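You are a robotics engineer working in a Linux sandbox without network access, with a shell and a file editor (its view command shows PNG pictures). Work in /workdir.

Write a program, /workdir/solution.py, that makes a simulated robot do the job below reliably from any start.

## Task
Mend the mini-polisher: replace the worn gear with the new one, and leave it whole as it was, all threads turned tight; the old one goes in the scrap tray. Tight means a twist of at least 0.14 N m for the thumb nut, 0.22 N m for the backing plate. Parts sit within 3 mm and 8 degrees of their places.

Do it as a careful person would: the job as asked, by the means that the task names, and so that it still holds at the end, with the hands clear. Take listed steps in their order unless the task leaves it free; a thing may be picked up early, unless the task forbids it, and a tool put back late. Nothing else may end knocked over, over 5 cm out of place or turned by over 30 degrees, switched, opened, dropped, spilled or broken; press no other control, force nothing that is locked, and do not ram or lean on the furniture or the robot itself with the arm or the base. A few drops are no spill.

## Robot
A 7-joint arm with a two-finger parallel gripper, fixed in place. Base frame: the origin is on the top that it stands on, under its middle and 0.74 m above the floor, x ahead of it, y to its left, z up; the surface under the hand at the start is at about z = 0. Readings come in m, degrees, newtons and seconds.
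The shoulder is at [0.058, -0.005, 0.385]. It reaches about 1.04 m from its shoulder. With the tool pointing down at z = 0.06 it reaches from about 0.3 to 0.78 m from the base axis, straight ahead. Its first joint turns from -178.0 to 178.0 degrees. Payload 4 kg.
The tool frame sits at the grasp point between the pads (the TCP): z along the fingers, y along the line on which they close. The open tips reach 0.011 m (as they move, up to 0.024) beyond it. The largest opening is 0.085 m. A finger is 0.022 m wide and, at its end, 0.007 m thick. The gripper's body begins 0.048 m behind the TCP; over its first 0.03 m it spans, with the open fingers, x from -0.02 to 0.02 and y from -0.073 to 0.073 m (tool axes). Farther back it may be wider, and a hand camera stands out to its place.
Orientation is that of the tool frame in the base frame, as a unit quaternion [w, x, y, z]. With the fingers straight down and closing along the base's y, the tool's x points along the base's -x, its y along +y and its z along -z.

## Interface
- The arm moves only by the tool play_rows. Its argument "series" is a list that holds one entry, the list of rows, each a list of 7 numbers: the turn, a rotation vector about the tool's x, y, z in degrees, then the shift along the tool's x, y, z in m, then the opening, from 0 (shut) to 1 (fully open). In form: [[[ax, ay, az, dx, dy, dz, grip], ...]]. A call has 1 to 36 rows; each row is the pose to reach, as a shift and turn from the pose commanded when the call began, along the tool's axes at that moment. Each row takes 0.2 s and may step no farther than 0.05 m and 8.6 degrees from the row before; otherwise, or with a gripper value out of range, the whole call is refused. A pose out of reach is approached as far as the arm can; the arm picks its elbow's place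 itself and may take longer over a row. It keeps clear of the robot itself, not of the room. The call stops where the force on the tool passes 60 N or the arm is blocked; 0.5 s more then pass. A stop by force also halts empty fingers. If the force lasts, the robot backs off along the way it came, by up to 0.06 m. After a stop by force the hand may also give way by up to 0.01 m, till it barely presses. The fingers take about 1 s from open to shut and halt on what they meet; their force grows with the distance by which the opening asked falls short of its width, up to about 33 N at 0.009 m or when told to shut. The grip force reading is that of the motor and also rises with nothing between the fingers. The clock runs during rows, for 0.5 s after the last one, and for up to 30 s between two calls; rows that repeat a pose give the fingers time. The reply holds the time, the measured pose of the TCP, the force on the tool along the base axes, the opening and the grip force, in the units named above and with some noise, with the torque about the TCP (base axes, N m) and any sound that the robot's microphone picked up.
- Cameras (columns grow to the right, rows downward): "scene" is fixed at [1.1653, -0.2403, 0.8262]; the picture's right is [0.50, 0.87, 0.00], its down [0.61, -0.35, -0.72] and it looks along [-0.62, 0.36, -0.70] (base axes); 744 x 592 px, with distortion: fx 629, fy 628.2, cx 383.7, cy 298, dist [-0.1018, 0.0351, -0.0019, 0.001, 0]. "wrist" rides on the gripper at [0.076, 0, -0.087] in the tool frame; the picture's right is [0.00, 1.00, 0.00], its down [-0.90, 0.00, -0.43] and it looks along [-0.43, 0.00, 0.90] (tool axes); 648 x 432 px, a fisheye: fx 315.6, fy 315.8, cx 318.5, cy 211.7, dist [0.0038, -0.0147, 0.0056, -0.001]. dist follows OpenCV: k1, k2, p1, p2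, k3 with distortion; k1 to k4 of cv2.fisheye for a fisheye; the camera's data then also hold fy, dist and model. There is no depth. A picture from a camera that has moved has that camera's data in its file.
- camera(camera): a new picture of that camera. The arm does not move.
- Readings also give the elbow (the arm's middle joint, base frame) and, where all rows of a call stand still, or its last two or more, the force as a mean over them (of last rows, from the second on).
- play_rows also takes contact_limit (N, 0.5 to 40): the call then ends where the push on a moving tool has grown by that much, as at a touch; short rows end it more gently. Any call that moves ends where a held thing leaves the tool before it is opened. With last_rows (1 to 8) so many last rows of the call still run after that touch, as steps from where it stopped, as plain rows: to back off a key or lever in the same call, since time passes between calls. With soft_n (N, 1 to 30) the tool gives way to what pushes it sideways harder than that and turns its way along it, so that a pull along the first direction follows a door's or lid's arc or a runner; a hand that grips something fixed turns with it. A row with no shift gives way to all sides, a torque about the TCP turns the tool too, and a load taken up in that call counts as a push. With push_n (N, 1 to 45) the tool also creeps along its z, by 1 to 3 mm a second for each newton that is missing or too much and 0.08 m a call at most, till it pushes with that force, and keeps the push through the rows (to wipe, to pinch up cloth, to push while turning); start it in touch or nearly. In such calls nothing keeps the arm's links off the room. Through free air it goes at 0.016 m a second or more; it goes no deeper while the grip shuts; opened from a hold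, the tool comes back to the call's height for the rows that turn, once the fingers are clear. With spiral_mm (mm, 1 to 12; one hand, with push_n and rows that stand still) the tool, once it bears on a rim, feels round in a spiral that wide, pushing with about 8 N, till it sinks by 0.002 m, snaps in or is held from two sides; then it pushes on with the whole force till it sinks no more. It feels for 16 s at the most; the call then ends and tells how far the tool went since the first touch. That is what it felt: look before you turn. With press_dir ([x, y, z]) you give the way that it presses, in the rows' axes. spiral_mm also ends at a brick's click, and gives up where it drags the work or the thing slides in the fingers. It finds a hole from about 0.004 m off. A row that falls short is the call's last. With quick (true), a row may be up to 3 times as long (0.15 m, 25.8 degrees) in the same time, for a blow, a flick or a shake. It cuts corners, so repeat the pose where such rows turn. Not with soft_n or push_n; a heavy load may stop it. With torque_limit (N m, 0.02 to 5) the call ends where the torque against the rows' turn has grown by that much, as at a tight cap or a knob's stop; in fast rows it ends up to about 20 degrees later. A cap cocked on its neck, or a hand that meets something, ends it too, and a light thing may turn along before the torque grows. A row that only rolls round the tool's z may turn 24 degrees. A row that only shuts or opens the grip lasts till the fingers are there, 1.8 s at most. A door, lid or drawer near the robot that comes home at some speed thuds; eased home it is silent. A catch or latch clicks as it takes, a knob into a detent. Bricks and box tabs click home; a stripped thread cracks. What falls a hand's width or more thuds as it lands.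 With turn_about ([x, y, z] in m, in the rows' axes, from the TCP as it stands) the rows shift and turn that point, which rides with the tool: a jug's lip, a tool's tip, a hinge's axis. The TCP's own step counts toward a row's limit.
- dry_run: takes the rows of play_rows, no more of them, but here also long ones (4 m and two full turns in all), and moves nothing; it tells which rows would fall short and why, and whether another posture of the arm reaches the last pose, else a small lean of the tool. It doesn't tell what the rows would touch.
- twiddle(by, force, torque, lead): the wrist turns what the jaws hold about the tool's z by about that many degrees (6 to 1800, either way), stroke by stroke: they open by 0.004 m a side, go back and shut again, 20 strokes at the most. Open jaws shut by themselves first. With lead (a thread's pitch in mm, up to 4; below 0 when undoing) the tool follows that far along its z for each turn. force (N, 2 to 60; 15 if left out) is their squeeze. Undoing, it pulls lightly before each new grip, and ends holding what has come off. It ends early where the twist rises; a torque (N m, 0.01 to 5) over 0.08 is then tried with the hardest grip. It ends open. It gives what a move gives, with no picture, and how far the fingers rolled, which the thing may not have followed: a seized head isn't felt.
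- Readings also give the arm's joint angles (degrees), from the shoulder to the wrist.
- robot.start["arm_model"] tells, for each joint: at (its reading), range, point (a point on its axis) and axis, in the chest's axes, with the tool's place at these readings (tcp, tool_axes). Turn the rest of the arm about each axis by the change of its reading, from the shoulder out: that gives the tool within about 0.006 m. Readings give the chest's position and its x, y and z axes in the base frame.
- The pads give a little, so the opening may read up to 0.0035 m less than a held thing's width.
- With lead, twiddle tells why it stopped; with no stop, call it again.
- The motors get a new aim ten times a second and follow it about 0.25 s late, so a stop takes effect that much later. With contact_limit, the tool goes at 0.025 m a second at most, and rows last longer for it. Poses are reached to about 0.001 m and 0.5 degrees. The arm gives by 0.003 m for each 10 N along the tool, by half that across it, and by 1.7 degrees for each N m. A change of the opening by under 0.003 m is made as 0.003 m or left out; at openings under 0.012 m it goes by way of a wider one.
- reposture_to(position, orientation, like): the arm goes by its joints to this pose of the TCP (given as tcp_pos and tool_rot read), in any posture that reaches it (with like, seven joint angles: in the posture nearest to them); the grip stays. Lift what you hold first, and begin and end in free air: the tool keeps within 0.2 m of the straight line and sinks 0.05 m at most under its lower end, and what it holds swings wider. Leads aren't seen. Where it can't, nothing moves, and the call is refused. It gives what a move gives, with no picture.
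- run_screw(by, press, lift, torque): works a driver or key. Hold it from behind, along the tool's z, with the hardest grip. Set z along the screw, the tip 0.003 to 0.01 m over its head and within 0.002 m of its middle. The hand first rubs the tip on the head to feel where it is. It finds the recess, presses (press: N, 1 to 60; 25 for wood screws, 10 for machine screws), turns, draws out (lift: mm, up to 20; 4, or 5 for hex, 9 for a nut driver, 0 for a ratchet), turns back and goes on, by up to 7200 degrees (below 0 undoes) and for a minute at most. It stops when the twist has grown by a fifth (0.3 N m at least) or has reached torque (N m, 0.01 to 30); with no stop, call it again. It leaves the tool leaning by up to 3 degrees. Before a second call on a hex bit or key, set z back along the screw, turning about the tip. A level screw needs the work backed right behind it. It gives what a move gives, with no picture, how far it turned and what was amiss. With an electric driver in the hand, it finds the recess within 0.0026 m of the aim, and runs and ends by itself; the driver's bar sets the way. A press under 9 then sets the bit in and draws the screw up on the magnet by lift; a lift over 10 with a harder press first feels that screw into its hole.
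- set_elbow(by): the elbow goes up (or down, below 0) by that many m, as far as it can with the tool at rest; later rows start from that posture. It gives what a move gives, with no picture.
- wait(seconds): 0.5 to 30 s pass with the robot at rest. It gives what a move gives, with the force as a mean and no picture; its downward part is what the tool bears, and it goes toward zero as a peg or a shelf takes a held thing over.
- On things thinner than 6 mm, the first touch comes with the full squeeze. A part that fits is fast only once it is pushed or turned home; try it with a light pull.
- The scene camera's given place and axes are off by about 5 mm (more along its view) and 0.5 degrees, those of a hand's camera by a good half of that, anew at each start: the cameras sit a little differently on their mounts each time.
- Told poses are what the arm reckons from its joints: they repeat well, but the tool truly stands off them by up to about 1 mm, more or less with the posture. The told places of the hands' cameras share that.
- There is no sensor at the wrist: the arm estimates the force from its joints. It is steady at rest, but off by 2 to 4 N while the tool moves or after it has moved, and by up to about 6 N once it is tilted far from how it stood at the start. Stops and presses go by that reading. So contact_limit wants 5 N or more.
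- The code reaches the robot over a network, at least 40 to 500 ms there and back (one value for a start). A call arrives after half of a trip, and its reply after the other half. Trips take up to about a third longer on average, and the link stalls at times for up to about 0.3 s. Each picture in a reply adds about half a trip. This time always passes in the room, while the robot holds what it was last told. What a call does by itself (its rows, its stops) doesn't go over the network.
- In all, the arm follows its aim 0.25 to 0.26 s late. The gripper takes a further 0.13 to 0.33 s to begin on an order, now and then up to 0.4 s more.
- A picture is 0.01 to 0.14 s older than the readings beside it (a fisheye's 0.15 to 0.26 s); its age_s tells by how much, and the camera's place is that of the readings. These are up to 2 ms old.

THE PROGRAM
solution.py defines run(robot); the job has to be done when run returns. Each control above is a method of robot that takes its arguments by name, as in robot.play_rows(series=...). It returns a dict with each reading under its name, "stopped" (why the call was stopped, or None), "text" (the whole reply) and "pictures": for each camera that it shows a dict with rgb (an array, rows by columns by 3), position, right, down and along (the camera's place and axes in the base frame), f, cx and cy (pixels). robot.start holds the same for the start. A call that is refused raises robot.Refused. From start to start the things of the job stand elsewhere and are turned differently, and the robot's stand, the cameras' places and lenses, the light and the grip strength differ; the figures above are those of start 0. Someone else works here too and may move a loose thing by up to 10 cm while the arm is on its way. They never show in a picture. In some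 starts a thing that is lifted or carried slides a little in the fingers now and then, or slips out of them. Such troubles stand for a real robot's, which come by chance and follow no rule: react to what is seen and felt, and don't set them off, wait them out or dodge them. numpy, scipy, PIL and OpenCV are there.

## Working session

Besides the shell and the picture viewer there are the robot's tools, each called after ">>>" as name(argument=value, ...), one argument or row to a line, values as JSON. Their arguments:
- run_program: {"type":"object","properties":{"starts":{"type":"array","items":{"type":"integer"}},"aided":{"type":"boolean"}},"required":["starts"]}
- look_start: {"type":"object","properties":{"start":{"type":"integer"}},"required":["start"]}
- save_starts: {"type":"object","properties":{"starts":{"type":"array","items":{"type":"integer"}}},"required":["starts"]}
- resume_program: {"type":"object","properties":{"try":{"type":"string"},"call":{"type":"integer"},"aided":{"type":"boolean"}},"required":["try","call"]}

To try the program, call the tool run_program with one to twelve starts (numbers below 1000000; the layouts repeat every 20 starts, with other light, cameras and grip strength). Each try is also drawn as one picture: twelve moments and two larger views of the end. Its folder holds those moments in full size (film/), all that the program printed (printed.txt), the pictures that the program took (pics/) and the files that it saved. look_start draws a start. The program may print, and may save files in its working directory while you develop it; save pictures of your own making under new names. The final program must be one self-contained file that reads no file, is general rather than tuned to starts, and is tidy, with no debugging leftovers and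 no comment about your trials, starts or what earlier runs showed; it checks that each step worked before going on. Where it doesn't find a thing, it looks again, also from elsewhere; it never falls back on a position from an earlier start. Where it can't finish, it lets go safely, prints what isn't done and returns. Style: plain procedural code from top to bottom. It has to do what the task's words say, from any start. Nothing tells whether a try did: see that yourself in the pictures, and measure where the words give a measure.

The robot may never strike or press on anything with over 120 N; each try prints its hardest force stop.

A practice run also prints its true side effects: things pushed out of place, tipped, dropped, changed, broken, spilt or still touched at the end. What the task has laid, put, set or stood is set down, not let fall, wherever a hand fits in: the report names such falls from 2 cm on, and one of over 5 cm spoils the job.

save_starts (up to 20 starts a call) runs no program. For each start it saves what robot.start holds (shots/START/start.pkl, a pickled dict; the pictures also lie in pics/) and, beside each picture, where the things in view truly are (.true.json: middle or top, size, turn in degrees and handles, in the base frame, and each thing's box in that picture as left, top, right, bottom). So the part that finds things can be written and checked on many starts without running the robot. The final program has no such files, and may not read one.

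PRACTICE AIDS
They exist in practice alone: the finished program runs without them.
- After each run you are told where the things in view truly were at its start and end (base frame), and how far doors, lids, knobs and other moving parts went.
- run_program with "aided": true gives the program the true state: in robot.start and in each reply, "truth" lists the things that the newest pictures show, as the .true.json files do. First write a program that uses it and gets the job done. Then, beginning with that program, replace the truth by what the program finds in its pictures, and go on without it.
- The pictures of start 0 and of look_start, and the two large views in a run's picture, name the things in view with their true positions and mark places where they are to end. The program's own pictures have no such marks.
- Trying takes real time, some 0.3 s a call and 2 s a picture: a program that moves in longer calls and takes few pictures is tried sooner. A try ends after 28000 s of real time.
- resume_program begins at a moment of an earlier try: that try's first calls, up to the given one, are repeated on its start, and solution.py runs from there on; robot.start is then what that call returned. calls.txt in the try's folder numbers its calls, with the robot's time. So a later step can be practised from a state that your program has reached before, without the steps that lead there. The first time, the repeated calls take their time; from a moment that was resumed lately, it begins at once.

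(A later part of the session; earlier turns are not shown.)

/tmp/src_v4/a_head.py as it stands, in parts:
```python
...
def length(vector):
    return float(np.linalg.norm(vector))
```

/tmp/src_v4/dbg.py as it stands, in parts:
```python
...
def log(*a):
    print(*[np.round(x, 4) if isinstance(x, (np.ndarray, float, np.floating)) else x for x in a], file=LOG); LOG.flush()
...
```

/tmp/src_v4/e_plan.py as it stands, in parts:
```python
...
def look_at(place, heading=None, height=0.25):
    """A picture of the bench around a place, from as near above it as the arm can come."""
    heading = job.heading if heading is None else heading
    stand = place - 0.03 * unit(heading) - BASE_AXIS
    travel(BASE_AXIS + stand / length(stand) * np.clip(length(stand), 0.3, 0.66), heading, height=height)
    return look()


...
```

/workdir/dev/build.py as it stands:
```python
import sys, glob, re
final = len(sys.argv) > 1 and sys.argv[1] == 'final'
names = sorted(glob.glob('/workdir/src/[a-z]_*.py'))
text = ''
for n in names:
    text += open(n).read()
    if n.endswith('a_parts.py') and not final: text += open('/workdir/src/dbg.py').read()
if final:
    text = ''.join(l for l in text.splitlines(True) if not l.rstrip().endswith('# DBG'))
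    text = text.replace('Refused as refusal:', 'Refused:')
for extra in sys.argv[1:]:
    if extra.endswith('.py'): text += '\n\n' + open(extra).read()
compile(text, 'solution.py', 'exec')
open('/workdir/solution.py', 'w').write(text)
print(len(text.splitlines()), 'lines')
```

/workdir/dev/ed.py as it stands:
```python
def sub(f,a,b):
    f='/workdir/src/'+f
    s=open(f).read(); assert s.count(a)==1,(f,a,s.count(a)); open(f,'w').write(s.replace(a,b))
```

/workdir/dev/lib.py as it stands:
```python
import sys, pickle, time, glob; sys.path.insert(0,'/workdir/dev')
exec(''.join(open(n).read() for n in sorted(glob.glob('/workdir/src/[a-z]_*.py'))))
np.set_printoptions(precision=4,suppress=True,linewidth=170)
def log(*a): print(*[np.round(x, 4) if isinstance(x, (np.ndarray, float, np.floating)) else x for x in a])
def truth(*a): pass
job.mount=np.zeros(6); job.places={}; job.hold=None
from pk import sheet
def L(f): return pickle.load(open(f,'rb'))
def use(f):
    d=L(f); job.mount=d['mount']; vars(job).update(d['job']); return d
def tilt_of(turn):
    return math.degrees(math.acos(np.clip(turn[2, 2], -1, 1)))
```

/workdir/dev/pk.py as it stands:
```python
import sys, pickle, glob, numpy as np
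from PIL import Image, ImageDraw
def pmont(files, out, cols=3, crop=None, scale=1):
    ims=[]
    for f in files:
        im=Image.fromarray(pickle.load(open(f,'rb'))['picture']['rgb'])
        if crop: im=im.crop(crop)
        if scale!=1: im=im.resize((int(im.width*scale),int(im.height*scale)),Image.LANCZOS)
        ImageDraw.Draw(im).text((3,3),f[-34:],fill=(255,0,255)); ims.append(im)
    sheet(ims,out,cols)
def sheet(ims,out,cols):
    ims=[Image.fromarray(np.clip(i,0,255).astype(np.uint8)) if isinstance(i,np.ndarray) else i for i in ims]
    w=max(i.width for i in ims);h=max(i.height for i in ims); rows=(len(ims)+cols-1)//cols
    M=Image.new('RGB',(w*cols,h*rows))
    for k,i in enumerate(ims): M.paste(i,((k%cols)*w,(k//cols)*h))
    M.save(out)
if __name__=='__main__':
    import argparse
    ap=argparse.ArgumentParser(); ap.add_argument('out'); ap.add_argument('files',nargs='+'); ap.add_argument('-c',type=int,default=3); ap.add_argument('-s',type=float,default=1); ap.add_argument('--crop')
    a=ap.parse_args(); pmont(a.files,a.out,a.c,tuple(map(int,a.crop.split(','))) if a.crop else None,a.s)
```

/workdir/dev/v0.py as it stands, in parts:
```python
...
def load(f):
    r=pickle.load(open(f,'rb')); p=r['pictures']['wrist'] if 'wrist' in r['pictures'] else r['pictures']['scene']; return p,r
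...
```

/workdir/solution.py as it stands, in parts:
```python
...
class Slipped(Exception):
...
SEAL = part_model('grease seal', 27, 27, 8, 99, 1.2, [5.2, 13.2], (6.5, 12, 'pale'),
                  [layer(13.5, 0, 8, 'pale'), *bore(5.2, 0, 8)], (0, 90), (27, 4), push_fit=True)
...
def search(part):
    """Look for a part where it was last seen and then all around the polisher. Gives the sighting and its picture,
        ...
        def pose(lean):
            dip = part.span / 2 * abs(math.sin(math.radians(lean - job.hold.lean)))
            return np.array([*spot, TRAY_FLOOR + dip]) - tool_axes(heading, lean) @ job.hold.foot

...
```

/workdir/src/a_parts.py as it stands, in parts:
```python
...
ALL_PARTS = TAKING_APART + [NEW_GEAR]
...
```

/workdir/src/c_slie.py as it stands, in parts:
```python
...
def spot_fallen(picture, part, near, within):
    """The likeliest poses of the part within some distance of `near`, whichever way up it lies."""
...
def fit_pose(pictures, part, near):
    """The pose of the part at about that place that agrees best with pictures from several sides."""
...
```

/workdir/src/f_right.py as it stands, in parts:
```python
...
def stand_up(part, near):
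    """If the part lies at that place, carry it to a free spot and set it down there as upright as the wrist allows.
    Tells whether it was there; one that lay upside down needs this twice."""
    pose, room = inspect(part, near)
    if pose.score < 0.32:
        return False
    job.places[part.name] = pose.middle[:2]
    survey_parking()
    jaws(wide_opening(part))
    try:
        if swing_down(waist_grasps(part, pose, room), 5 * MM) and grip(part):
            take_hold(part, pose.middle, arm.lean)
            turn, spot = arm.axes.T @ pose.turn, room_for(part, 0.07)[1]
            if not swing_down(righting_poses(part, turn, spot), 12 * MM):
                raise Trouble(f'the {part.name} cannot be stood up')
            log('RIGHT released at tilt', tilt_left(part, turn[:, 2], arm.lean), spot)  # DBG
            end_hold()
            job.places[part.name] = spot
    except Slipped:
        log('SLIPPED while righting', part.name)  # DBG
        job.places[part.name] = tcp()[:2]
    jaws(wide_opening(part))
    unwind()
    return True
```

```bash
cd /workdir; ls runs | tail -6; grep -E "^(LODGED|POSE|SLIPPED|RIGHT|plan)|stopped in" runs/049_start203/log.txt | cut -c1-210; python3 - <<'E'
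import glob,pickle
last=None
for r in ('044_start203','049_start203'):
  for f in sorted(glob.glob(f'/workdir/runs/{r}/*.pkl')):
    d=pickle.load(open(f,'rb'))
    for t in d['truth'] or []:
        if 'leaflet' in t['name'] and t['centre']!=last:
            last=t['centre']; print(f[14:],t)
E
```

```text
044_start217
045_start214
046_start208
047_start200
048_start217
049_start203
POSE grease seal [0.6339 0.2299 0.0134] tilt 90 dir -88 lift 0.0 score 0.2025
POSE grease seal [0.6967 0.4119 0.0165] tilt 90 dir 180 lift 0.003 score 0.4377
RIGHT pose [0.693, 0.412, 0.032, 0.0, 15.0] cost [np.float64(8.7)]
#172 move<descend<swing_down t 606.7 p [0.6923, 0.4112, 0.0939] a -0.1 F [-0.2, -1.4, -0.6] Tz 0.14 w 0.0408 gf 0.1 J [46, 30, -28] stopped in row 4: the force on the tool changed by as much as was asked; the c
#174 move<descend<swing_down t 609.8 p [0.6927, 0.411, 0.0818] a -0.1 F [0.5, 0.2, 0.6] Tz 0.03 w 0.0408 gf 0.0 J [46, 30, -28] stopped in row 5: the force on the tool changed by as much as was asked; the comma
#176 move<descend<swing_down t 613.4 p [0.6935, 0.4112, 0.0603] a -0.1 F [-0.2, 0.0, 0.2] Tz 0.1 w 0.0408 gf 0.1 J [45, 30, -28] stopped in row 7: the force on the tool changed by as much as was asked; the comm
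POSE grease seal [0.7391 0.2247 0.0134] tilt 90 dir 0 lift 0.0 score 0.2285
POSE grease seal [0.6279 0.4127 0.0139] tilt 100 dir 0 lift 0.0 score 0.3248
RIGHT pose [0.624, 0.413, 0.029, 0.306, 15.0] cost [np.float64(8.0)]
POSE grease seal [0.5567 0.4143 0.0137] tilt 94 dir -1 lift 0.0 score 0.3206
RIGHT pose [0.553, 0.414, 0.029, -0.833, 15.0] cost [np.float64(9.1)]
#341 move<descend<swing_down t 849.1 p [0.5533, 0.414, 0.0479] a -1.0 F [0.3, 0.0, -0.2] Tz 0.18 w 0.0396 gf 0.1 J [57, 24, -34] stopped in row 15: the force on the tool changed by as much as was asked; the com
RIGHT pose [0.553, 0.414, 0.029, 179.167, -15.0] cost [np.float64(5.6)]
#353 move<descend<swing_down t 873.5 p [0.5541, 0.4131, 0.0437] a 178.9 F [0.8, -1.6, 0.8] Tz 0.2 w 0.0396 gf 0.2 J [35, -20, 101] stopped in row 17: the force on the tool changed by as much as was asked; the c
RIGHT pose [0.557, 0.414, 0.03, 179.167, 0.0] cost [np.float64(9.2)]
#365 move<descend<swing_down t 903.9 p [0.5587, 0.4132, 0.0402] a 179.0 F [3.8, -0.4, 1.5] Tz 0.2 w 0.0396 gf 0.0 J [28, -29, 122] stopped in row 18: the force on the tool changed by as much as was asked; the c
POSE grease seal [0.7391 0.2239 0.0134] tilt 90 dir 0 lift 0.0 score 0.2403
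POSE grease seal [0.2818 0.4046 0.0137] tilt 87 dir -162 lift 0.0 score 0.3469
RIGHT pose [0.286, 0.406, 0.029, 17.846, -15.0] cost [np.float64(7.6)]
POSE grease seal [0.8505 0.0552 0.0161] tilt 75 dir 1 lift 0.002 score 0.2762
LODGED grease seal [0.4748 0.1956 0.082 ] 0.3653 91
044_start203/0004_locate_polisher.pkl {'name': 'leaflet', 'centre': [0.487, 0.485, 0.133], 'size': [0.42, 0.193, 0.265], 'yaw': 3.0, 'tilt': 0, 'foot_top_z': [0.0, 0.265]}
044_start203/0287_look_at.pkl {'name': 'leaflet', 'centre': [0.487, 0.486, 0.133], 'size': [0.42, 0.193, 0.265], 'yaw': 3.0, 'tilt': 0, 'foot_top_z': [0.0, 0.265]}
044_start203/0478_look_at.pkl {'name': 'leaflet', 'centre': [0.48, 0.506, 0.133], 'size': [0.42, 0.193, 0.265], 'yaw': 9.0, 'tilt': 0, 'foot_top_z': [0.0, 0.265]}
044_start203/0499_look_at.pkl {'name': 'leaflet', 'centre': [0.47, 0.52, 0.133], 'size': [0.42, 0.193, 0.265], 'yaw': 9.0, 'tilt': 0, 'foot_top_z': [0.0, 0.265]}
044_start203/0694_look_at.pkl {'name': 'leaflet', 'centre': [0.471, 0.541, 0.133], 'size': [0.42, 0.193, 0.265], 'yaw': 3.0, 'tilt': 0, 'foot_top_z': [0.0, 0.265]}
044_start203/0744_look_at.pkl {'name': 'leaflet', 'centre': [0.472, 0.558, 0.137], 'size': [0.42, 0.193, 0.265], 'yaw': 0.0, 'tilt': 3, 'foot_top_z': [0.0, 0.275]}
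044_start203/0747_look_at.pkl {'name': 'leaflet', 'centre': [0.472, 0.551, 0.133], 'size': [0.42, 0.193, 0.265], 'yaw': 0.0, 'tilt': 0, 'foot_top_z': [0.0, 0.265]}
044_start203/0750_look_at.pkl {'name': 'leaflet', 'centre': [0.475, 0.563, 0.14], 'size': [0.42, 0.193, 0.265], 'yaw': 0.0, 'tilt': 5, 'foot_top_z': [0.0, 0.28]}
044_start203/0753_look_at.pkl {'name': 'leaflet', 'centre': [0.464, 0.564, 0.141], 'size': [0.42, 0.193, 0.265], 'yaw': 0.0, 'tilt': 5, 'foot_top_z': [0.0, 0.282]}
044_start203/0756_look_at.pkl {'name': 'leaflet', 'centre': [0.45, 0.565, 0.142], 'size': [0.42, 0.193, 0.265], 'yaw': 0.0, 'tilt': 6, 'foot_top_z': [0.0, 0.283]}
044_start203/0760_look_at.pkl {'name': 'leaflet', 'centre': [0.45, 0.552, 0.133], 'size': [0.42, 0.193, 0.265], 'yaw': 0.0, 'tilt': 0, 'foot_top_z': [0.0, 0.265]}
044_start203/0816_look_at.pkl {'name': 'leaflet', 'centre': [0.445, 0.552, 0.133], 'size': [0.42, 0.193, 0.265], 'yaw': 0.0, 'tilt': 0, 'foot_top_z': [0.0, 0.266]}
044_start203/0820_look_at.pkl {'name': 'leaflet', 'centre': [0.444, 0.552, 0.133], 'size': [0.42, 0.193, 0.265], 'yaw': 0.0, 'tilt': 0, 'foot_top_z': [0.0, 0.265]}
044_start203/1076_grip_upright.pkl {'name': 'leaflet', 'centre': [0.454, 0.574, 0.147], 'size': [0.42, 0.193, 0.265], 'yaw': 0.0, 'tilt': 9, 'foot_top_z': [0.0, 0.293]}
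044_start203/1080_look_at.pkl {'name': 'leaflet', 'centre': [0.454, 0.551, 0.133], 'size': [0.42, 0.193, 0.265], 'yaw': 0.0, 'tilt': 0, 'foot_top_z': [0.0, 0.265]}
044_start203/1111_grip_upright.pkl {'name': 'leaflet', 'centre': [0.452, 0.64, 0.156], 'size': [0.42, 0.193, 0.265], 'yaw': 0.0, 'tilt': 53, 'foot_top_z': [0.0, 0.313]}
044_start203/1114_look_at.pkl {'name': 'leaflet', 'centre': [0.461, 0.552, 0.133], 'size': [0.42, 0.193, 0.265], 'yaw': 0.0, 'tilt': 0, 'foot_top_z': [0.0, 0.265]}
044_start203/1117_look_at.pkl {'name': 'leaflet', 'centre': [0.463, 0.578, 0.148], 'size': [0.42, 0.193, 0.265], 'yaw': 0.0, 'tilt': 11, 'foot_top_z': [0.0, 0.297]}
044_start203/1120_look_at.pkl {'name': 'leaflet', 'centre': [0.462, 0.599, 0.157], 'size': [0.42, 0.193, 0.265], 'yaw': 0.0, 'tilt': 19, 'foot_top_z': [0.0, 0.313]}
044_start203/1123_look_at.pkl {'name': 'leaflet', 'centre': [0.426, 0.618, 0.163], 'size': [0.42, 0.193, 0.265], 'yaw': 0.0, 'tilt': 30, 'foot_top_z': [0.0, 0.326]}
044_start203/1127_look_at.pkl {'name': 'leaflet', 'centre': [0.424, 0.548, 0.133], 'size': [0.42, 0.193, 0.265], 'yaw': 0.0, 'tilt': 0, 'foot_top_z': [0.0, 0.265]}
044_start203/1130_look_at.pkl {'name': 'leaflet', 'centre': [0.425, 0.552, 0.133], 'size': [0.42, 0.193, 0.265], 'yaw': 0.0, 'tilt': 0, 'foot_top_z': [0.0, 0.265]}
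044_start203/1135_look_at.pkl {'name': 'leaflet', 'centre': [0.329, 0.438, 0.133], 'size': [0.42, 0.193, 0.265], 'yaw': -39.0, 'tilt': 0, 'foot_top_z': [0.0, 0.265]}
044_start203/1143_look_at.pkl {'name': 'leaflet', 'centre': [0.275, 0.372, 0.133], 'size': [0.42, 0.193, 0.265], 'yaw': -36.0, 'tilt': 0, 'foot_top_z': [0.0, 0.265]}
044_start203/1150_look_at.pkl {'name': 'leaflet', 'centre': [0.285, 0.389, 0.133], 'size': [0.42, 0.193, 0.265], 'yaw': -37.0, 'tilt': 0, 'foot_top_z': [0.0, 0.265]}
044_start203/1153_look_at.pkl {'name': 'leaflet', 'centre': [0.334, 0.485, 0.133], 'size': [0.42, 0.193, 0.265], 'yaw': -20.0, 'tilt': 0, 'foot_top_z': [0.0, 0.265]}
044_start203/1166_look_at.pkl {'name': 'leaflet', 'centre': [0.375, 0.589, 0.163], 'size': [0.42, 0.193, 0.265], 'yaw': -12.0, 'tilt': 31, 'foot_top_z': [0.0, 0.326]}
044_start203/1169_look_at.pkl {'name': 'leaflet', 'centre': [0.419, 0.577, 0.162], 'size': [0.42, 0.193, 0.265], 'yaw': -12.0, 'tilt': 27, 'foot_top_z': [0.0, 0.324]}
044_start203/1172_look_at.pkl {'name': 'leaflet', 'centre': [0.42, 0.581, 0.162], 'size': [0.42, 0.193, 0.265], 'yaw': -12.0, 'tilt': 28, 'foot_top_z': [0.0, 0.325]}
044_start203/1175_look_at.pkl {'name': 'leaflet', 'centre': [0.405, 0.597, 0.163], 'size': [0.42, 0.193, 0.265], 'yaw': -10.0, 'tilt': 32, 'foot_top_z': [0.0, 0.327]}
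044_start203/1178_look_at.pkl {'name': 'leaflet', 'centre': [0.367, 0.626, 0.163], 'size': [0.42, 0.193, 0.265], 'yaw': -2.0, 'tilt': 41, 'foot_top_z': [0.0, 0.326]}
044_start203/1182_look_at.pkl {'name': 'leaflet', 'centre': [0.37, 0.549, 0.133], 'size': [0.42, 0.193, 0.265], 'yaw': 0.0, 'tilt': 0, 'foot_top_z': [0.0, 0.265]}
044_start203/1200_look_at.pkl {'name': 'leaflet', 'centre': [0.367, 0.552, 0.133], 'size': [0.42, 0.193, 0.265], 'yaw': 0.0, 'tilt': 0, 'foot_top_z': [0.0, 0.266]}
044_start203/1216_look_at.pkl {'name': 'leaflet', 'centre': [0.365, 0.552, 0.133], 'size': [0.42, 0.193, 0.265], 'yaw': 0.0, 'tilt': 0, 'foot_top_z': [0.0, 0.266]}
044_start203/1219_look_at.pkl {'name': 'leaflet', 'centre': [0.356, 0.552, 0.133], 'size': [0.42, 0.193, 0.265], 'yaw': 0.0, 'tilt': 0, 'foot_top_z': [0.0, 0.266]}
044_start203/1235_look_at.pkl {'name': 'leaflet', 'centre': [0.357, 0.554, 0.135], 'size': [0.42, 0.193, 0.265], 'yaw': 0.0, 'tilt': 1, 'foot_top_z': [0.0, 0.269]}
044_start203/1238_look_at.pkl {'name': 'leaflet', 'centre': [0.349, 0.554, 0.135], 'size': [0.42, 0.193, 0.265], 'yaw': 0.0, 'tilt': 1, 'foot_top_z': [0.0, 0.269]}
044_start203/1241_look_at.pkl {'name': 'leaflet', 'centre': [0.339, 0.555, 0.135], 'size': [0.42, 0.193, 0.265], 'yaw': 0.0, 'tilt': 1, 'foot_top_z': [0.0, 0.27]}
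044_start203/1245_look_at.pkl {'name': 'leaflet', 'centre': [0.339, 0.551, 0.133], 'size': [0.42, 0.193, 0.265], 'yaw': 0.0, 'tilt': 0, 'foot_top_z': [0.0, 0.265]}
049_start203/0007_look_at.pkl {'name': 'leaflet', 'centre': [0.487, 0.485, 0.133], 'size': [0.42, 0.193, 0.265], 'yaw': 3.0, 'tilt': 0, 'foot_top_z': [0.0, 0.265]}
049_start203/0186_look_at.pkl {'name': 'leaflet', 'centre': [0.481, 0.503, 0.133], 'size': [0.42, 0.193, 0.265], 'yaw': 9.0, 'tilt': 0, 'foot_top_z': [0.0, 0.265]}
049_start203/0285_look_at.pkl {'name': 'leaflet', 'centre': [0.477, 0.512, 0.133], 'size': [0.42, 0.193, 0.265], 'yaw': 10.0, 'tilt': 0, 'foot_top_z': [0.0, 0.265]}
049_start203/0374_look_at.pkl {'name': 'leaflet', 'centre': [0.472, 0.52, 0.133], 'size': [0.42, 0.193, 0.265], 'yaw': 9.0, 'tilt': 0, 'foot_top_z': [0.0, 0.265]}
049_start203/0506_look_at.pkl {'name': 'leaflet', 'centre': [0.475, 0.54, 0.133], 'size': [0.42, 0.193, 0.265], 'yaw': 3.0, 'tilt': 0, 'foot_top_z': [0.0, 0.265]}
```

```bash
cd /workdir; grep -v "^#.* \(move\|roll\|jaws\)<travel" runs/048_start217/log.txt | grep -v "^   T\|^dry\|PIC\|^fallen" | cut -c1-190 | head -90
```

```text
#2 move<feel_on_post t 1058.0 p [0.4104, -0.2123, 0.1824] a -44.9 F [-2.56, -2.57, -0.33] Tz 0.14 w 0.0139 gf 0.1 J [-62, -47, -52] 
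#3 move<descend<feel_on_post t 1062.7 p [0.4101, -0.2127, 0.1041] a -44.9 F [-0.8, -1.5, 1.6] Tz 0.07 w 0.0139 gf 0.0 J [-57, -38, -61] 
feel worn gear -5.2597
spot worn gear []
spot worn gear [([0.2457, -0.1508], 0.49, 0.4)]
rivals [0.8208]
again [ 0.242  -0.1467] [4, 4]
spot worn gear [([0.2449, -0.1494], 0.48, 0.32)]
rivals [0.6345]
POSE worn gear [ 0.2412 -0.1459  0.0149] tilt 146 dir 142 lift 0.0 score 0.3953
#40 jaws<stand_up<search t 1112.1 p [0.3035, -0.4456, 0.2799] a -135.0 F [-1.09, -0.89, -1.03] Tz 0.1 w 0.0655 gf 0.0 J [-68, -10, -79] 
RIGHT pose [0.246, -0.151, 0.033, -53.144, -15.0] cost [np.float64(43.2)]
#42 move<<genexpr><swing_down t 1113.5 p [0.3034, -0.4458, 0.2394] a -135.0 F [-0.8, -1.1, 0.9] Tz 0.16 w 0.0655 gf 0.0 J [-67, -9, -79] 
#43 move<<genexpr><swing_down t 1114.5 p [0.3035, -0.4458, 0.2397] a -135.0 F [-0.9, -0.8, 1.3] Tz 0.15 w 0.0655 gf 0.1 J [-67, -9, -79] 
#44 move<<genexpr><swing_down t 1117.8 p [0.2451, -0.1513, 0.2398] a -53.0 F [-1.3, -3.7, -0.3] Tz 0.06 w 0.0655 gf 0.1 J [-73, -38, -25] 
#45 move<<genexpr><swing_down t 1118.8 p [0.2462, -0.1516, 0.2397] a -53.3 F [-1.5, -2.8, 0.0] Tz -0.03 w 0.0655 gf 0.1 J [-73, -38, -25] 
#46 move<<genexpr><swing_down t 1120.5 p [0.2458, -0.1506, 0.1025] a -53.3 F [-1.4, -2.6, 1.2] Tz -0.01 w 0.0655 gf 0.0 J [-60, -23, -38] 
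#47 move<descend<swing_down t 1124.9 p [0.246, -0.1502, 0.0329] a -53.3 F [-1.8, -3.1, 2.4] Tz -0.01 w 0.0655 gf 0.0 J [-53, -14, -43] 
#48 jaws<grip<stand_up t 1126.9 p [0.2459, -0.151, 0.0331] a -53.3 F [-2.31, -2.53, 1.49] Tz -0.05 w 0.0505 gf 41.9 J [-53, -14, -43] 
RIGHT pose [0.379, -0.588, 0.033, 27.29, -40.0] cost [np.float64(43.7)]
#50 move<<genexpr><swing_down t 1129.6 p [0.2461, -0.1505, 0.2404] a -53.2 F [-3.0, -1.8, -1.5] Tz -0.18 w 0.0505 gf 41.7 J [-74, -40, -26] 
#51 move<<genexpr><swing_down t 1130.6 p [0.2464, -0.1506, 0.2402] a -53.2 F [-2.9, -1.8, -1.4] Tz -0.19 w 0.0505 gf 41.3 J [-74, -40, -26] 
#52 move<<genexpr><swing_down t 1133.9 p [0.3797, -0.5883, 0.2396] a 27.6 F [-0.9, -1.5, 0.1] Tz -0.01 w 0.0505 gf 42.1 J [-59, -35, 66] 
#53 move<<genexpr><swing_down t 1135.1 p [0.3795, -0.5891, 0.2403] a 27.4 F [-2.0, -2.9, -0.8] Tz -0.08 w 0.0505 gf 41.5 J [-51, -27, 65] 
#54 move<<genexpr><swing_down t 1136.6 p [0.3802, -0.5885, 0.1036] a 27.5 F [-2.6, -3.6, -0.3] Tz -0.45 w 0.0505 gf 41.7 J [-51, -26, 56] 
#55 move<descend<swing_down t 1141.0 p [0.3796, -0.5886, 0.0348] a 27.5 F [-1.2, -2.4, 3.3] Tz -0.11 w 0.0505 gf 42.5 J [-50, -24, 56] 
RIGHT released at tilt 121.5885 [ 0.3669 -0.5949]
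#56 jaws<stand_up<search t 1142.6 p [0.3794, -0.5884, 0.0332] a 27.5 F [-1.59, -1.94, 2.01] Tz -0.2 w 0.0664 gf 0.0 J [-50, -24, 56] 
#57 move<unwind<stand_up t 1144.5 p [0.3796, -0.5886, 0.2398] a 27.5 F [-1.4, -3.0, -1.6] Tz -0.35 w 0.0664 gf 0.1 J [-51, -26, 65] 
#58 move<unwind<stand_up t 1147.2 p [0.2608, -0.3691, 0.4504] a 27.5 F [-2.2, -2.3, 0.1] Tz -0.04 w 0.0664 gf 0.1 J [-100, -59, 70] 
#59 stand_up<search<pick_up t 1151.7 p [0.2607, -0.3695, 0.4501] a -61.6 F [-1.2, -2.4, -1.0] Tz -0.01 w 0.0664 gf 0.0 J [-62, 0, 0] 
[-61.5, 14.9, 0.4, 80.9, -0.2, 84.3, 0.3]
spot worn gear []
spot worn gear [([0.348, -0.6254], 0.39, 0.25)]
again [ 0.3485 -0.6189] [4]
spot worn gear [([0.3466, -0.6245], 0.37, 0.26)]
POSE worn gear [ 0.3501 -0.6189  0.0169] tilt 148 dir 60 lift 0.002 score 0.4525
#95 jaws<stand_up<search t 1198.1 p [0.3039, -0.4457, 0.2801] a -134.8 F [-0.87, -3.27, 1.02] Tz 0.04 w 0.0664 gf 0.0 J [-27, 64, -40] 
RIGHT pose [0.355, -0.616, 0.032, 45.0, -42.0] cost [np.float64(13.4)]
#97 move<<genexpr><swing_down t 1199.7 p [0.3035, -0.4462, 0.2396] a -134.8 F [-0.7, -2.1, 1.4] Tz 0.22 w 0.0664 gf 0.1 J [-28, 61, -38] 
#98 move<<genexpr><swing_down t 1200.7 p [0.304, -0.446, 0.2401] a -134.8 F [-0.5, -2.3, 0.7] Tz 0.21 w 0.0664 gf 0.2 J [-28, 61, -38] 
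#99 move<<genexpr><swing_down t 1205.8 p [0.3439, -0.5794, 0.2405] a 6.6 F [-2.1, -3.2, 0.7] Tz -0.01 w 0.0664 gf 0.1 J [-47, 36, 72] 
#100 move<<genexpr><swing_down t 1207.8 p [0.3552, -0.6158, 0.24] a 44.9 F [-2.2, -3.8, 0.9] Tz -0.08 w 0.0664 gf 0.1 J [-41, 33, 105] 
#101 move<<genexpr><swing_down t 1209.1 p [0.3542, -0.6158, 0.2402] a 44.7 F [-2.1, -2.8, 0.9] Tz -0.04 w 0.0664 gf 0.0 J [-30, 43, 94] 
#102 move<<genexpr><swing_down t 1210.7 p [0.3545, -0.6162, 0.1022] a 44.9 F [-4.3, -1.3, 2.6] Tz 0.16 w 0.0664 gf 0.2 J [-30, 42, 87] 
#103 move<descend<swing_down t 1215.1 p [0.3543, -0.6157, 0.0319] a 44.9 F [-2.1, -3.5, 2.3] Tz 0.09 w 0.0664 gf 0.1 J [-32, 41, 83] 
#104 jaws<grip<stand_up t 1217.5 p [0.3547, -0.6157, 0.0324] a 44.9 F [-1.91, -3.61, 2.21] Tz 0.05 w 0.0499 gf 41.1 J [-31, 41, 83] 
RIGHT pose [0.255, -0.517, 0.031, -7.879, 52.0] cost [np.float64(16.6)]
#108 move<<genexpr><swing_down t 1220.3 p [0.3545, -0.6158, 0.1579] a 45.0 F [-2.2, -3.2, -0.1] Tz 0.08 w 0.0075 gf 0.9 J [-30, 42, 90] stopped in row 4: the held thing left the tool; the co
SLIPPED while righting worn gear
#109 jaws<stand_up<search t 1222.4 p [0.3549, -0.6157, 0.158] a 45.0 F [-2.34, -3.16, 0.16] Tz 0.07 w 0.0655 gf 0.0 J [-30, 42, 90] 
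#110 move<unwind<stand_up t 1223.8 p [0.3542, -0.6157, 0.2398] a 45.1 F [-2.5, -2.4, -0.4] Tz -0.07 w 0.0655 gf 0.2 J [-30, 42, 94] 
#111 move<unwind<stand_up t 1226.5 p [0.2411, -0.3789, 0.4507] a 45.0 F [-1.2, -1.8, 1.4] Tz 0.09 w 0.0655 gf 0.0 J [-41, 33, 118] 
#112 stand_up<search<pick_up t 1233.5 p [0.2414, -0.3791, 0.4499] a -64.5 F [-1.3, -2.6, -0.6] Tz 0.1 w 0.0655 gf 0.1 J [-65, 0, 0] 
[-64.7, 14.9, -0.1, 81.0, 0.0, 84.3, 0.1]
spot worn gear [([0.3505, -0.6069], 0.49, 0.45)]
rivals [0.6499]
plan worn gear 0.0417 0 2.725
#118 move<grip_upright<pick_up t 1243.2 p [0.3508, -0.6075, 0.0768] a 0.1 F [-0.9, -4.0, -0.4] Tz 0.17 w 0.0357 gf 0.0 J [-69, -12, 58] 
spot worn gear [([0.35, -0.6075], 0.49, 0.34)]
rivals [0.6012 0.5346]
POSE worn gear [ 0.3497 -0.6053  0.0124] tilt 172 dir 128 lift 0.0 score 0.3779
#142 jaws<stand_up<pick_up t 1273.1 p [0.3034, -0.446, 0.2798] a -134.9 F [-1.28, -2.34, 0.37] Tz 0.17 w 0.0655 gf 0.0 J [-25, 69, -37] 
RIGHT pose [0.358, -0.6, 0.027, 38.357, -50.0] cost [np.float64(19.2)]
#144 move<<genexpr><swing_down t 1274.9 p [0.3035, -0.4459, 0.2401] a -134.9 F [0.2, -2.1, 0.4] Tz 0.19 w 0.0655 gf 0.0 J [-26, 66, -35] 
#145 move<<genexpr><swing_down t 1275.8 p [0.3038, -0.4459, 0.2403] a -134.9 F [0.1, -2.3, 0.4] Tz 0.19 w 0.0655 gf 0.1 J [-26, 66, -35] 
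#146 move<<genexpr><swing_down t 1281.0 p [0.3476, -0.5712, 0.2403] a 6.3 F [-1.9, -3.3, -0.2] Tz -0.09 w 0.0655 gf 0.1 J [-44, 42, 73] 
#147 move<<genexpr><swing_down t 1282.9 p [0.3587, -0.6004, 0.2404] a 38.7 F [-2.5, -2.1, 0.0] Tz 0.06 w 0.0655 gf 0.0 J [-39, 38, 100] 
#148 move<<genexpr><swing_down t 1284.5 p [0.3579, -0.6001, 0.2406] a 38.5 F [-1.0, -4.3, 0.6] Tz -0.38 w 0.0655 gf 0.0 J [-26, 52, 87] 
#149 move<<genexpr><swing_down t 1286.0 p [0.3584, -0.6003, 0.0976] a 38.4 F [-2.1, -4.3, 1.0] Tz -0.14 w 0.0655 gf 0.1 J [-26, 50, 79] 
#150 move<descend<swing_down t 1290.4 p [0.3577, -0.5996, 0.027] a 38.5 F [-2.9, -2.4, 1.8] Tz 0.09 w 0.0655 gf 0.2 J [-28, 48, 75] 
#151 jaws<grip<stand_up t 1292.4 p [0.3579, -0.5996, 0.0269] a 38.5 F [-2.73, -2.64, 1.78] Tz -0.02 w 0.0499 gf 42.1 J [-28, 48, 75] 
RIGHT pose [0.255, -0.512, 0.031, -22.879, 60.0] cost [np.float64(24.8)]
#153 move<<genexpr><swing_down t 1295.1 p [0.3579, -0.6003, 0.2402] a 38.4 F [-2.1, -3.9, -1.3] Tz -0.22 w 0.0499 gf 41.7 J [-26, 52, 88] 
#154 move<<genexpr><swing_down t 1296.7 p [0.3581, -0.6, 0.2399] a 38.6 F [-2.0, -3.0, -2.7] Tz -0.03 w 0.0499 gf 42.3 J [-39, 39, 100] 
#155 move<<genexpr><swing_down t 1300.5 p [0.255, -0.5127, 0.2401] a -22.9 F [-0.8, -0.7, -3.2] Tz 0.2 w 0.0499 gf 41.8 J [-63, 27, 98] 
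#156 move<<genexpr><swing_down t 1302.3 p [0.2549, -0.5129, 0.2402] a -22.7 F [-1.2, 0.1, -0.7] Tz 0.02 w 0.0499 gf 41.5 J [-104, -9, 155] 
#157 move<<genexpr><swing_down t 1304.6 p [0.2561, -0.5128, 0.1027] a -22.8 F [-1.3, -1.3, -0.5] Tz 0.19 w 0.0499 gf 42.1 J [-103, -8, 175] 
#158 move<descend<swing_down t 1309.0 p [0.2555, -0.5122, 0.0313] a -22.8 F [-0.6, -0.6, 0.2] Tz 0.36 w 0.0499 gf 42.1 J [-90, 10, 175] 
RIGHT released at tilt 70.2084 [ 0.2709 -0.5189]
#159 jaws<stand_up<pick_up t 1310.7 p [0.2555, -0.5122, 0.0322] a -22.8 F [-0.85, -1.37, 0.73] Tz 0.38 w 0.0661 gf 0.0 J [-90, 10, 175] 
#160 move<unwind<stand_up t 1313.4 p [0.2553, -0.5128, 0.2387] a -22.7 F [0.7, -0.3, 1.8] Tz 0.01 w 0.0661 gf 0.1 J [-88, 14, 154] 
#161 move<unwind<stand_up t 1316.0 p [0.2104, -0.3927, 0.4499] a -23.0 F [1.1, -1.0, -0.4] Tz 0.07 w 0.0661 gf 0.1 J [-25, 65, 66] 
#162 stand_up<pick_up t 1320.2 p [0.2092, -0.3926, 0.4489] a -69.2 F [-1.6, -2.2, 1.2] Tz 0.09 w 0.0661 gf 0.0 J [-68, 2, 1] 
[-68.1, 14.8, 1.7, 81.2, -0.4, 84.1, 0.6]
spot worn gear [([0.2452, -0.5084], 0.83, 0.74)]
rivals [0.598  0.4363]
again [ 0.2452 -0.5084] [0, 2]
plan worn gear 0.0417 0 2.8404
#172 move<grip_upright<pick_up t 1335.6 p [0.2455, -0.5081, 0.0775] a 0.1 F [-1.3, -1.9, -0.8] Tz 0.09 w 0.036 gf 0.1 J [-76, -10, 60] 
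```

```bash
cd /workdir; python3 - <<'E'
import glob,re,collections
import numpy as np
res=collections.defaultdict(list)
for f in sorted(glob.glob('/workdir/runs/0[34]*/log.txt')):
    T=[]
    for l in open(f):
        if 'PIC' in l: T=[]
        m=re.match(r'   T (.*?) \[([^\]]*)\] yaw \S+ tilt (\S+)',l)
        if m: T.append((np.array(eval(m[2])),m[3]))
        m=re.match(r'POSE (.*?) \[([^\]]*)\] tilt (\d+).*score (\S+)',l)
        if m:
            p=np.array([float(x) for x in m[2].split()])
            true=[t for t in T if np.linalg.norm(t[0]-p)<0.012]
            res[m[1].split()[-1] if 'gear' not in m[1][-4:] else m[1],bool(true)].append((round(float(m[4]),2),int(m[3])))
for k in sorted(res): print(k,sorted(res[k]) if k[1] else sorted(res[k])[-8:])
E
```

```text
('bearing', True) [(0.52, 90)]
('collar', False) [(0.87, 0), (0.87, 0), (0.87, 4), (0.88, 0), (0.88, 0), (0.88, 0), (0.88, 0), (0.88, 0)]
('cover', False) [(0.69, 4), (0.69, 4), (0.7, 4), (0.7, 8), (0.7, 180), (0.7, 180), (0.71, 8), (0.74, 180)]
('cover', True) [(0.67, 176), (0.68, 180), (0.72, 178), (0.72, 180), (0.73, 178), (0.73, 180), (0.73, 180), (0.73, 180), (0.73, 180), (0.73, 180), (0.73, 180), (0.74, 180), (0.74, 180)]
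('new gear', True) [(0.53, 156)]
('nut', False) [(0.58, 86), (0.59, 76), (0.59, 87), (0.61, 75), (0.62, 88), (0.65, 176), (0.72, 176), (0.73, 176)]
('nut', True) [(0.4, 83), (0.44, 75), (0.47, 83), (0.47, 83), (0.52, 89), (0.53, 82), (0.53, 83), (0.55, 84), (0.56, 82), (0.56, 83), (0.56, 87), (0.56, 89), (0.58, 79), (0.58, 79), (0.58, 83), (0.58, 85), (0.59, 83), (0.6, 85), (0.62, 78), (0.62, 88), (0.63, 83), (0.63, 90), (0.64, 79), (0.65, 81), (0.65, 87), (0.76, 176), (0.76, 176)]
('pad', False) [(0.82, 180), (0.83, 180)]
('pad', True) [(0.53, 95), (0.66, 94), (0.66, 94), (0.81, 180), (0.81, 180), (0.82, 180), (0.82, 180), (0.82, 180), (0.83, 180)]
('plate', False) [(0.11, 64), (0.17, 40), (0.22, 49)]
('plate', True) [(0.77, 52), (0.77, 52), (0.78, 51), (0.79, 52), (0.8, 52), (0.81, 53), (0.81, 165), (0.84, 52), (0.84, 53), (0.84, 53), (0.84, 53), (0.85, 51), (0.85, 52), (0.85, 53), (0.85, 53), (0.85, 180), (0.85, 180), (0.85, 180), (0.86, 53), (0.86, 180)]
('seal', False) [(0.31, 90), (0.32, 94), (0.32, 100), (0.34, 81), (0.34, 86), (0.35, 87), (0.44, 90), (0.44, 90)]
('seal', True) [(0.91, 2)]
('worn gear', False) [(0.0, 124), (0.38, 98), (0.4, 176)]
('worn gear', True) [(0.38, 172), (0.4, 146), (0.41, 150), (0.45, 148)]
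```

```bash
cd /workdir; cat > /tmp/t2.py <<'E'
exec(open('/workdir/dev/lib.py').read())
import collections
hits=collections.defaultdict(list)
for f in sorted(glob.glob('/workdir/runs/03[1-8]*/*look_at.pkl')):
    d=L(f)
    for t in d['truth'] or []:
        if t['name'] in ('grease seal','ball bearing','dust collar') and 60<t.get('tilt',0)<120 and 0<t['centre'][2]<0.03:
            hits[f.split('/')[3],t['name'],tuple(np.round(t['centre'],2))].append((f,t['centre']))
for k,v in hits.items():
    part=[p for p in ALL_PARTS if p.name==k[1]][0]
    c=np.array(v[0][1]); ds=[use(f) for f,_ in v]
    near=[d['picture'] for d in ds if length(np.array(d['picture']['position'][:2])-c[:2])<0.16 and d['picture']['position'][2]<0.3][:4]
    far=[d['picture'] for d in ds if length(np.array(d['picture']['position'][:2])-c[:2])<0.2 and d['picture']['position'][2]>0.3][:4]
    print(k,len(v),len(near), round(fit_pose(near,part,c[:2]).score,2) if len(near)>1 else None,[[(round(q.score,2),round(1000*length(q.middle[:2]-c[:2]))) for q in spot_fallen(p,part,c[:2],0)] for p in far])
E
python3 /tmp/t2.py
```

```text
('033_start6', 'ball bearing', (np.float64(0.02), np.float64(-0.58), np.float64(0.02))) 8 4 0.51 [[(0.34, 0)], [(0.56, 1)], [(0.39, 1)]]
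```

```bash
cd /workdir; python3 - <<'E'
exec(open('/workdir/dev/ed.py').read())
sub('f_right.py',"    if pose.score < 0.32:\n","    if pose.score < (0.45 if part is SEAL else 0.32):  # any white edge looks a little like the seal\n")
E
cat > dev/tidy.py <<'E'
import ast,re,collections
s=open('/workdir/solution.py').read(); lines=s.split('\n')
print('long',[i+1 for i,l in enumerate(lines) if len(l)>120])
t=ast.parse(s)
loads=collections.Counter(n.id for n in ast.walk(t) if isinstance(n,ast.Name) and isinstance(n.ctx,ast.Load))
top=[n.name for n in t.body if isinstance(n,(ast.FunctionDef,ast.ClassDef))]+[m.id for n in t.body if isinstance(n,ast.Assign) for m in ast.walk(n) if isinstance(m,ast.Name) and isinstance(m.ctx,ast.Store)]
print('unused',[n for n in top if not loads[n]])
import builtins
for f in t.body:
    if isinstance(f,ast.FunctionDef):
        st={n.id for n in ast.walk(f) if isinstance(n,ast.Name) and isinstance(n.ctx,ast.Store)}|{a.arg for n in ast.walk(f) if isinstance(n,ast.arguments) for a in n.args+n.kwonlyargs+([n.kwarg] if n.kwarg else [])}|{n.name for n in ast.walk(f) if isinstance(n,(ast.FunctionDef,ast.ExceptHandler)) and n is not f and n.name}
        ld={n.id for n in ast.walk(f) if isinstance(n,ast.Name) and isinstance(n.ctx,ast.Load)}
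        u=st-ld-{'_'}; 
        und=ld-st-set(top)-set(dir(builtins))-{'itertools','math','suppress','SimpleNamespace','cv2','np','least_squares','Rotation'}
        if u or und: print(f.name,'unused',u,'undefined',und)
print('spacing',[i+1 for i,l in enumerate(lines) if re.match(r'(def |class |# ----)',l) and not (lines[i-1]=='' and (lines[i-2]=='' or lines[i-2].startswith('# ----')) and lines[i-3]!='' or lines[i-2].startswith('# ----'))])
print('dbg',[l for l in lines if re.search(r'DBG|\blog\(|truth|open\(|pickle',l) and 'np.log' not in l])
E
python3 dev/build.py final; python3 dev/tidy.py; cp solution.py /tmp/final_v2.py; cp -r src /tmp/src_v5
```

```text
1536 lines
long []
unused ['run']
spacing []
dbg []
```

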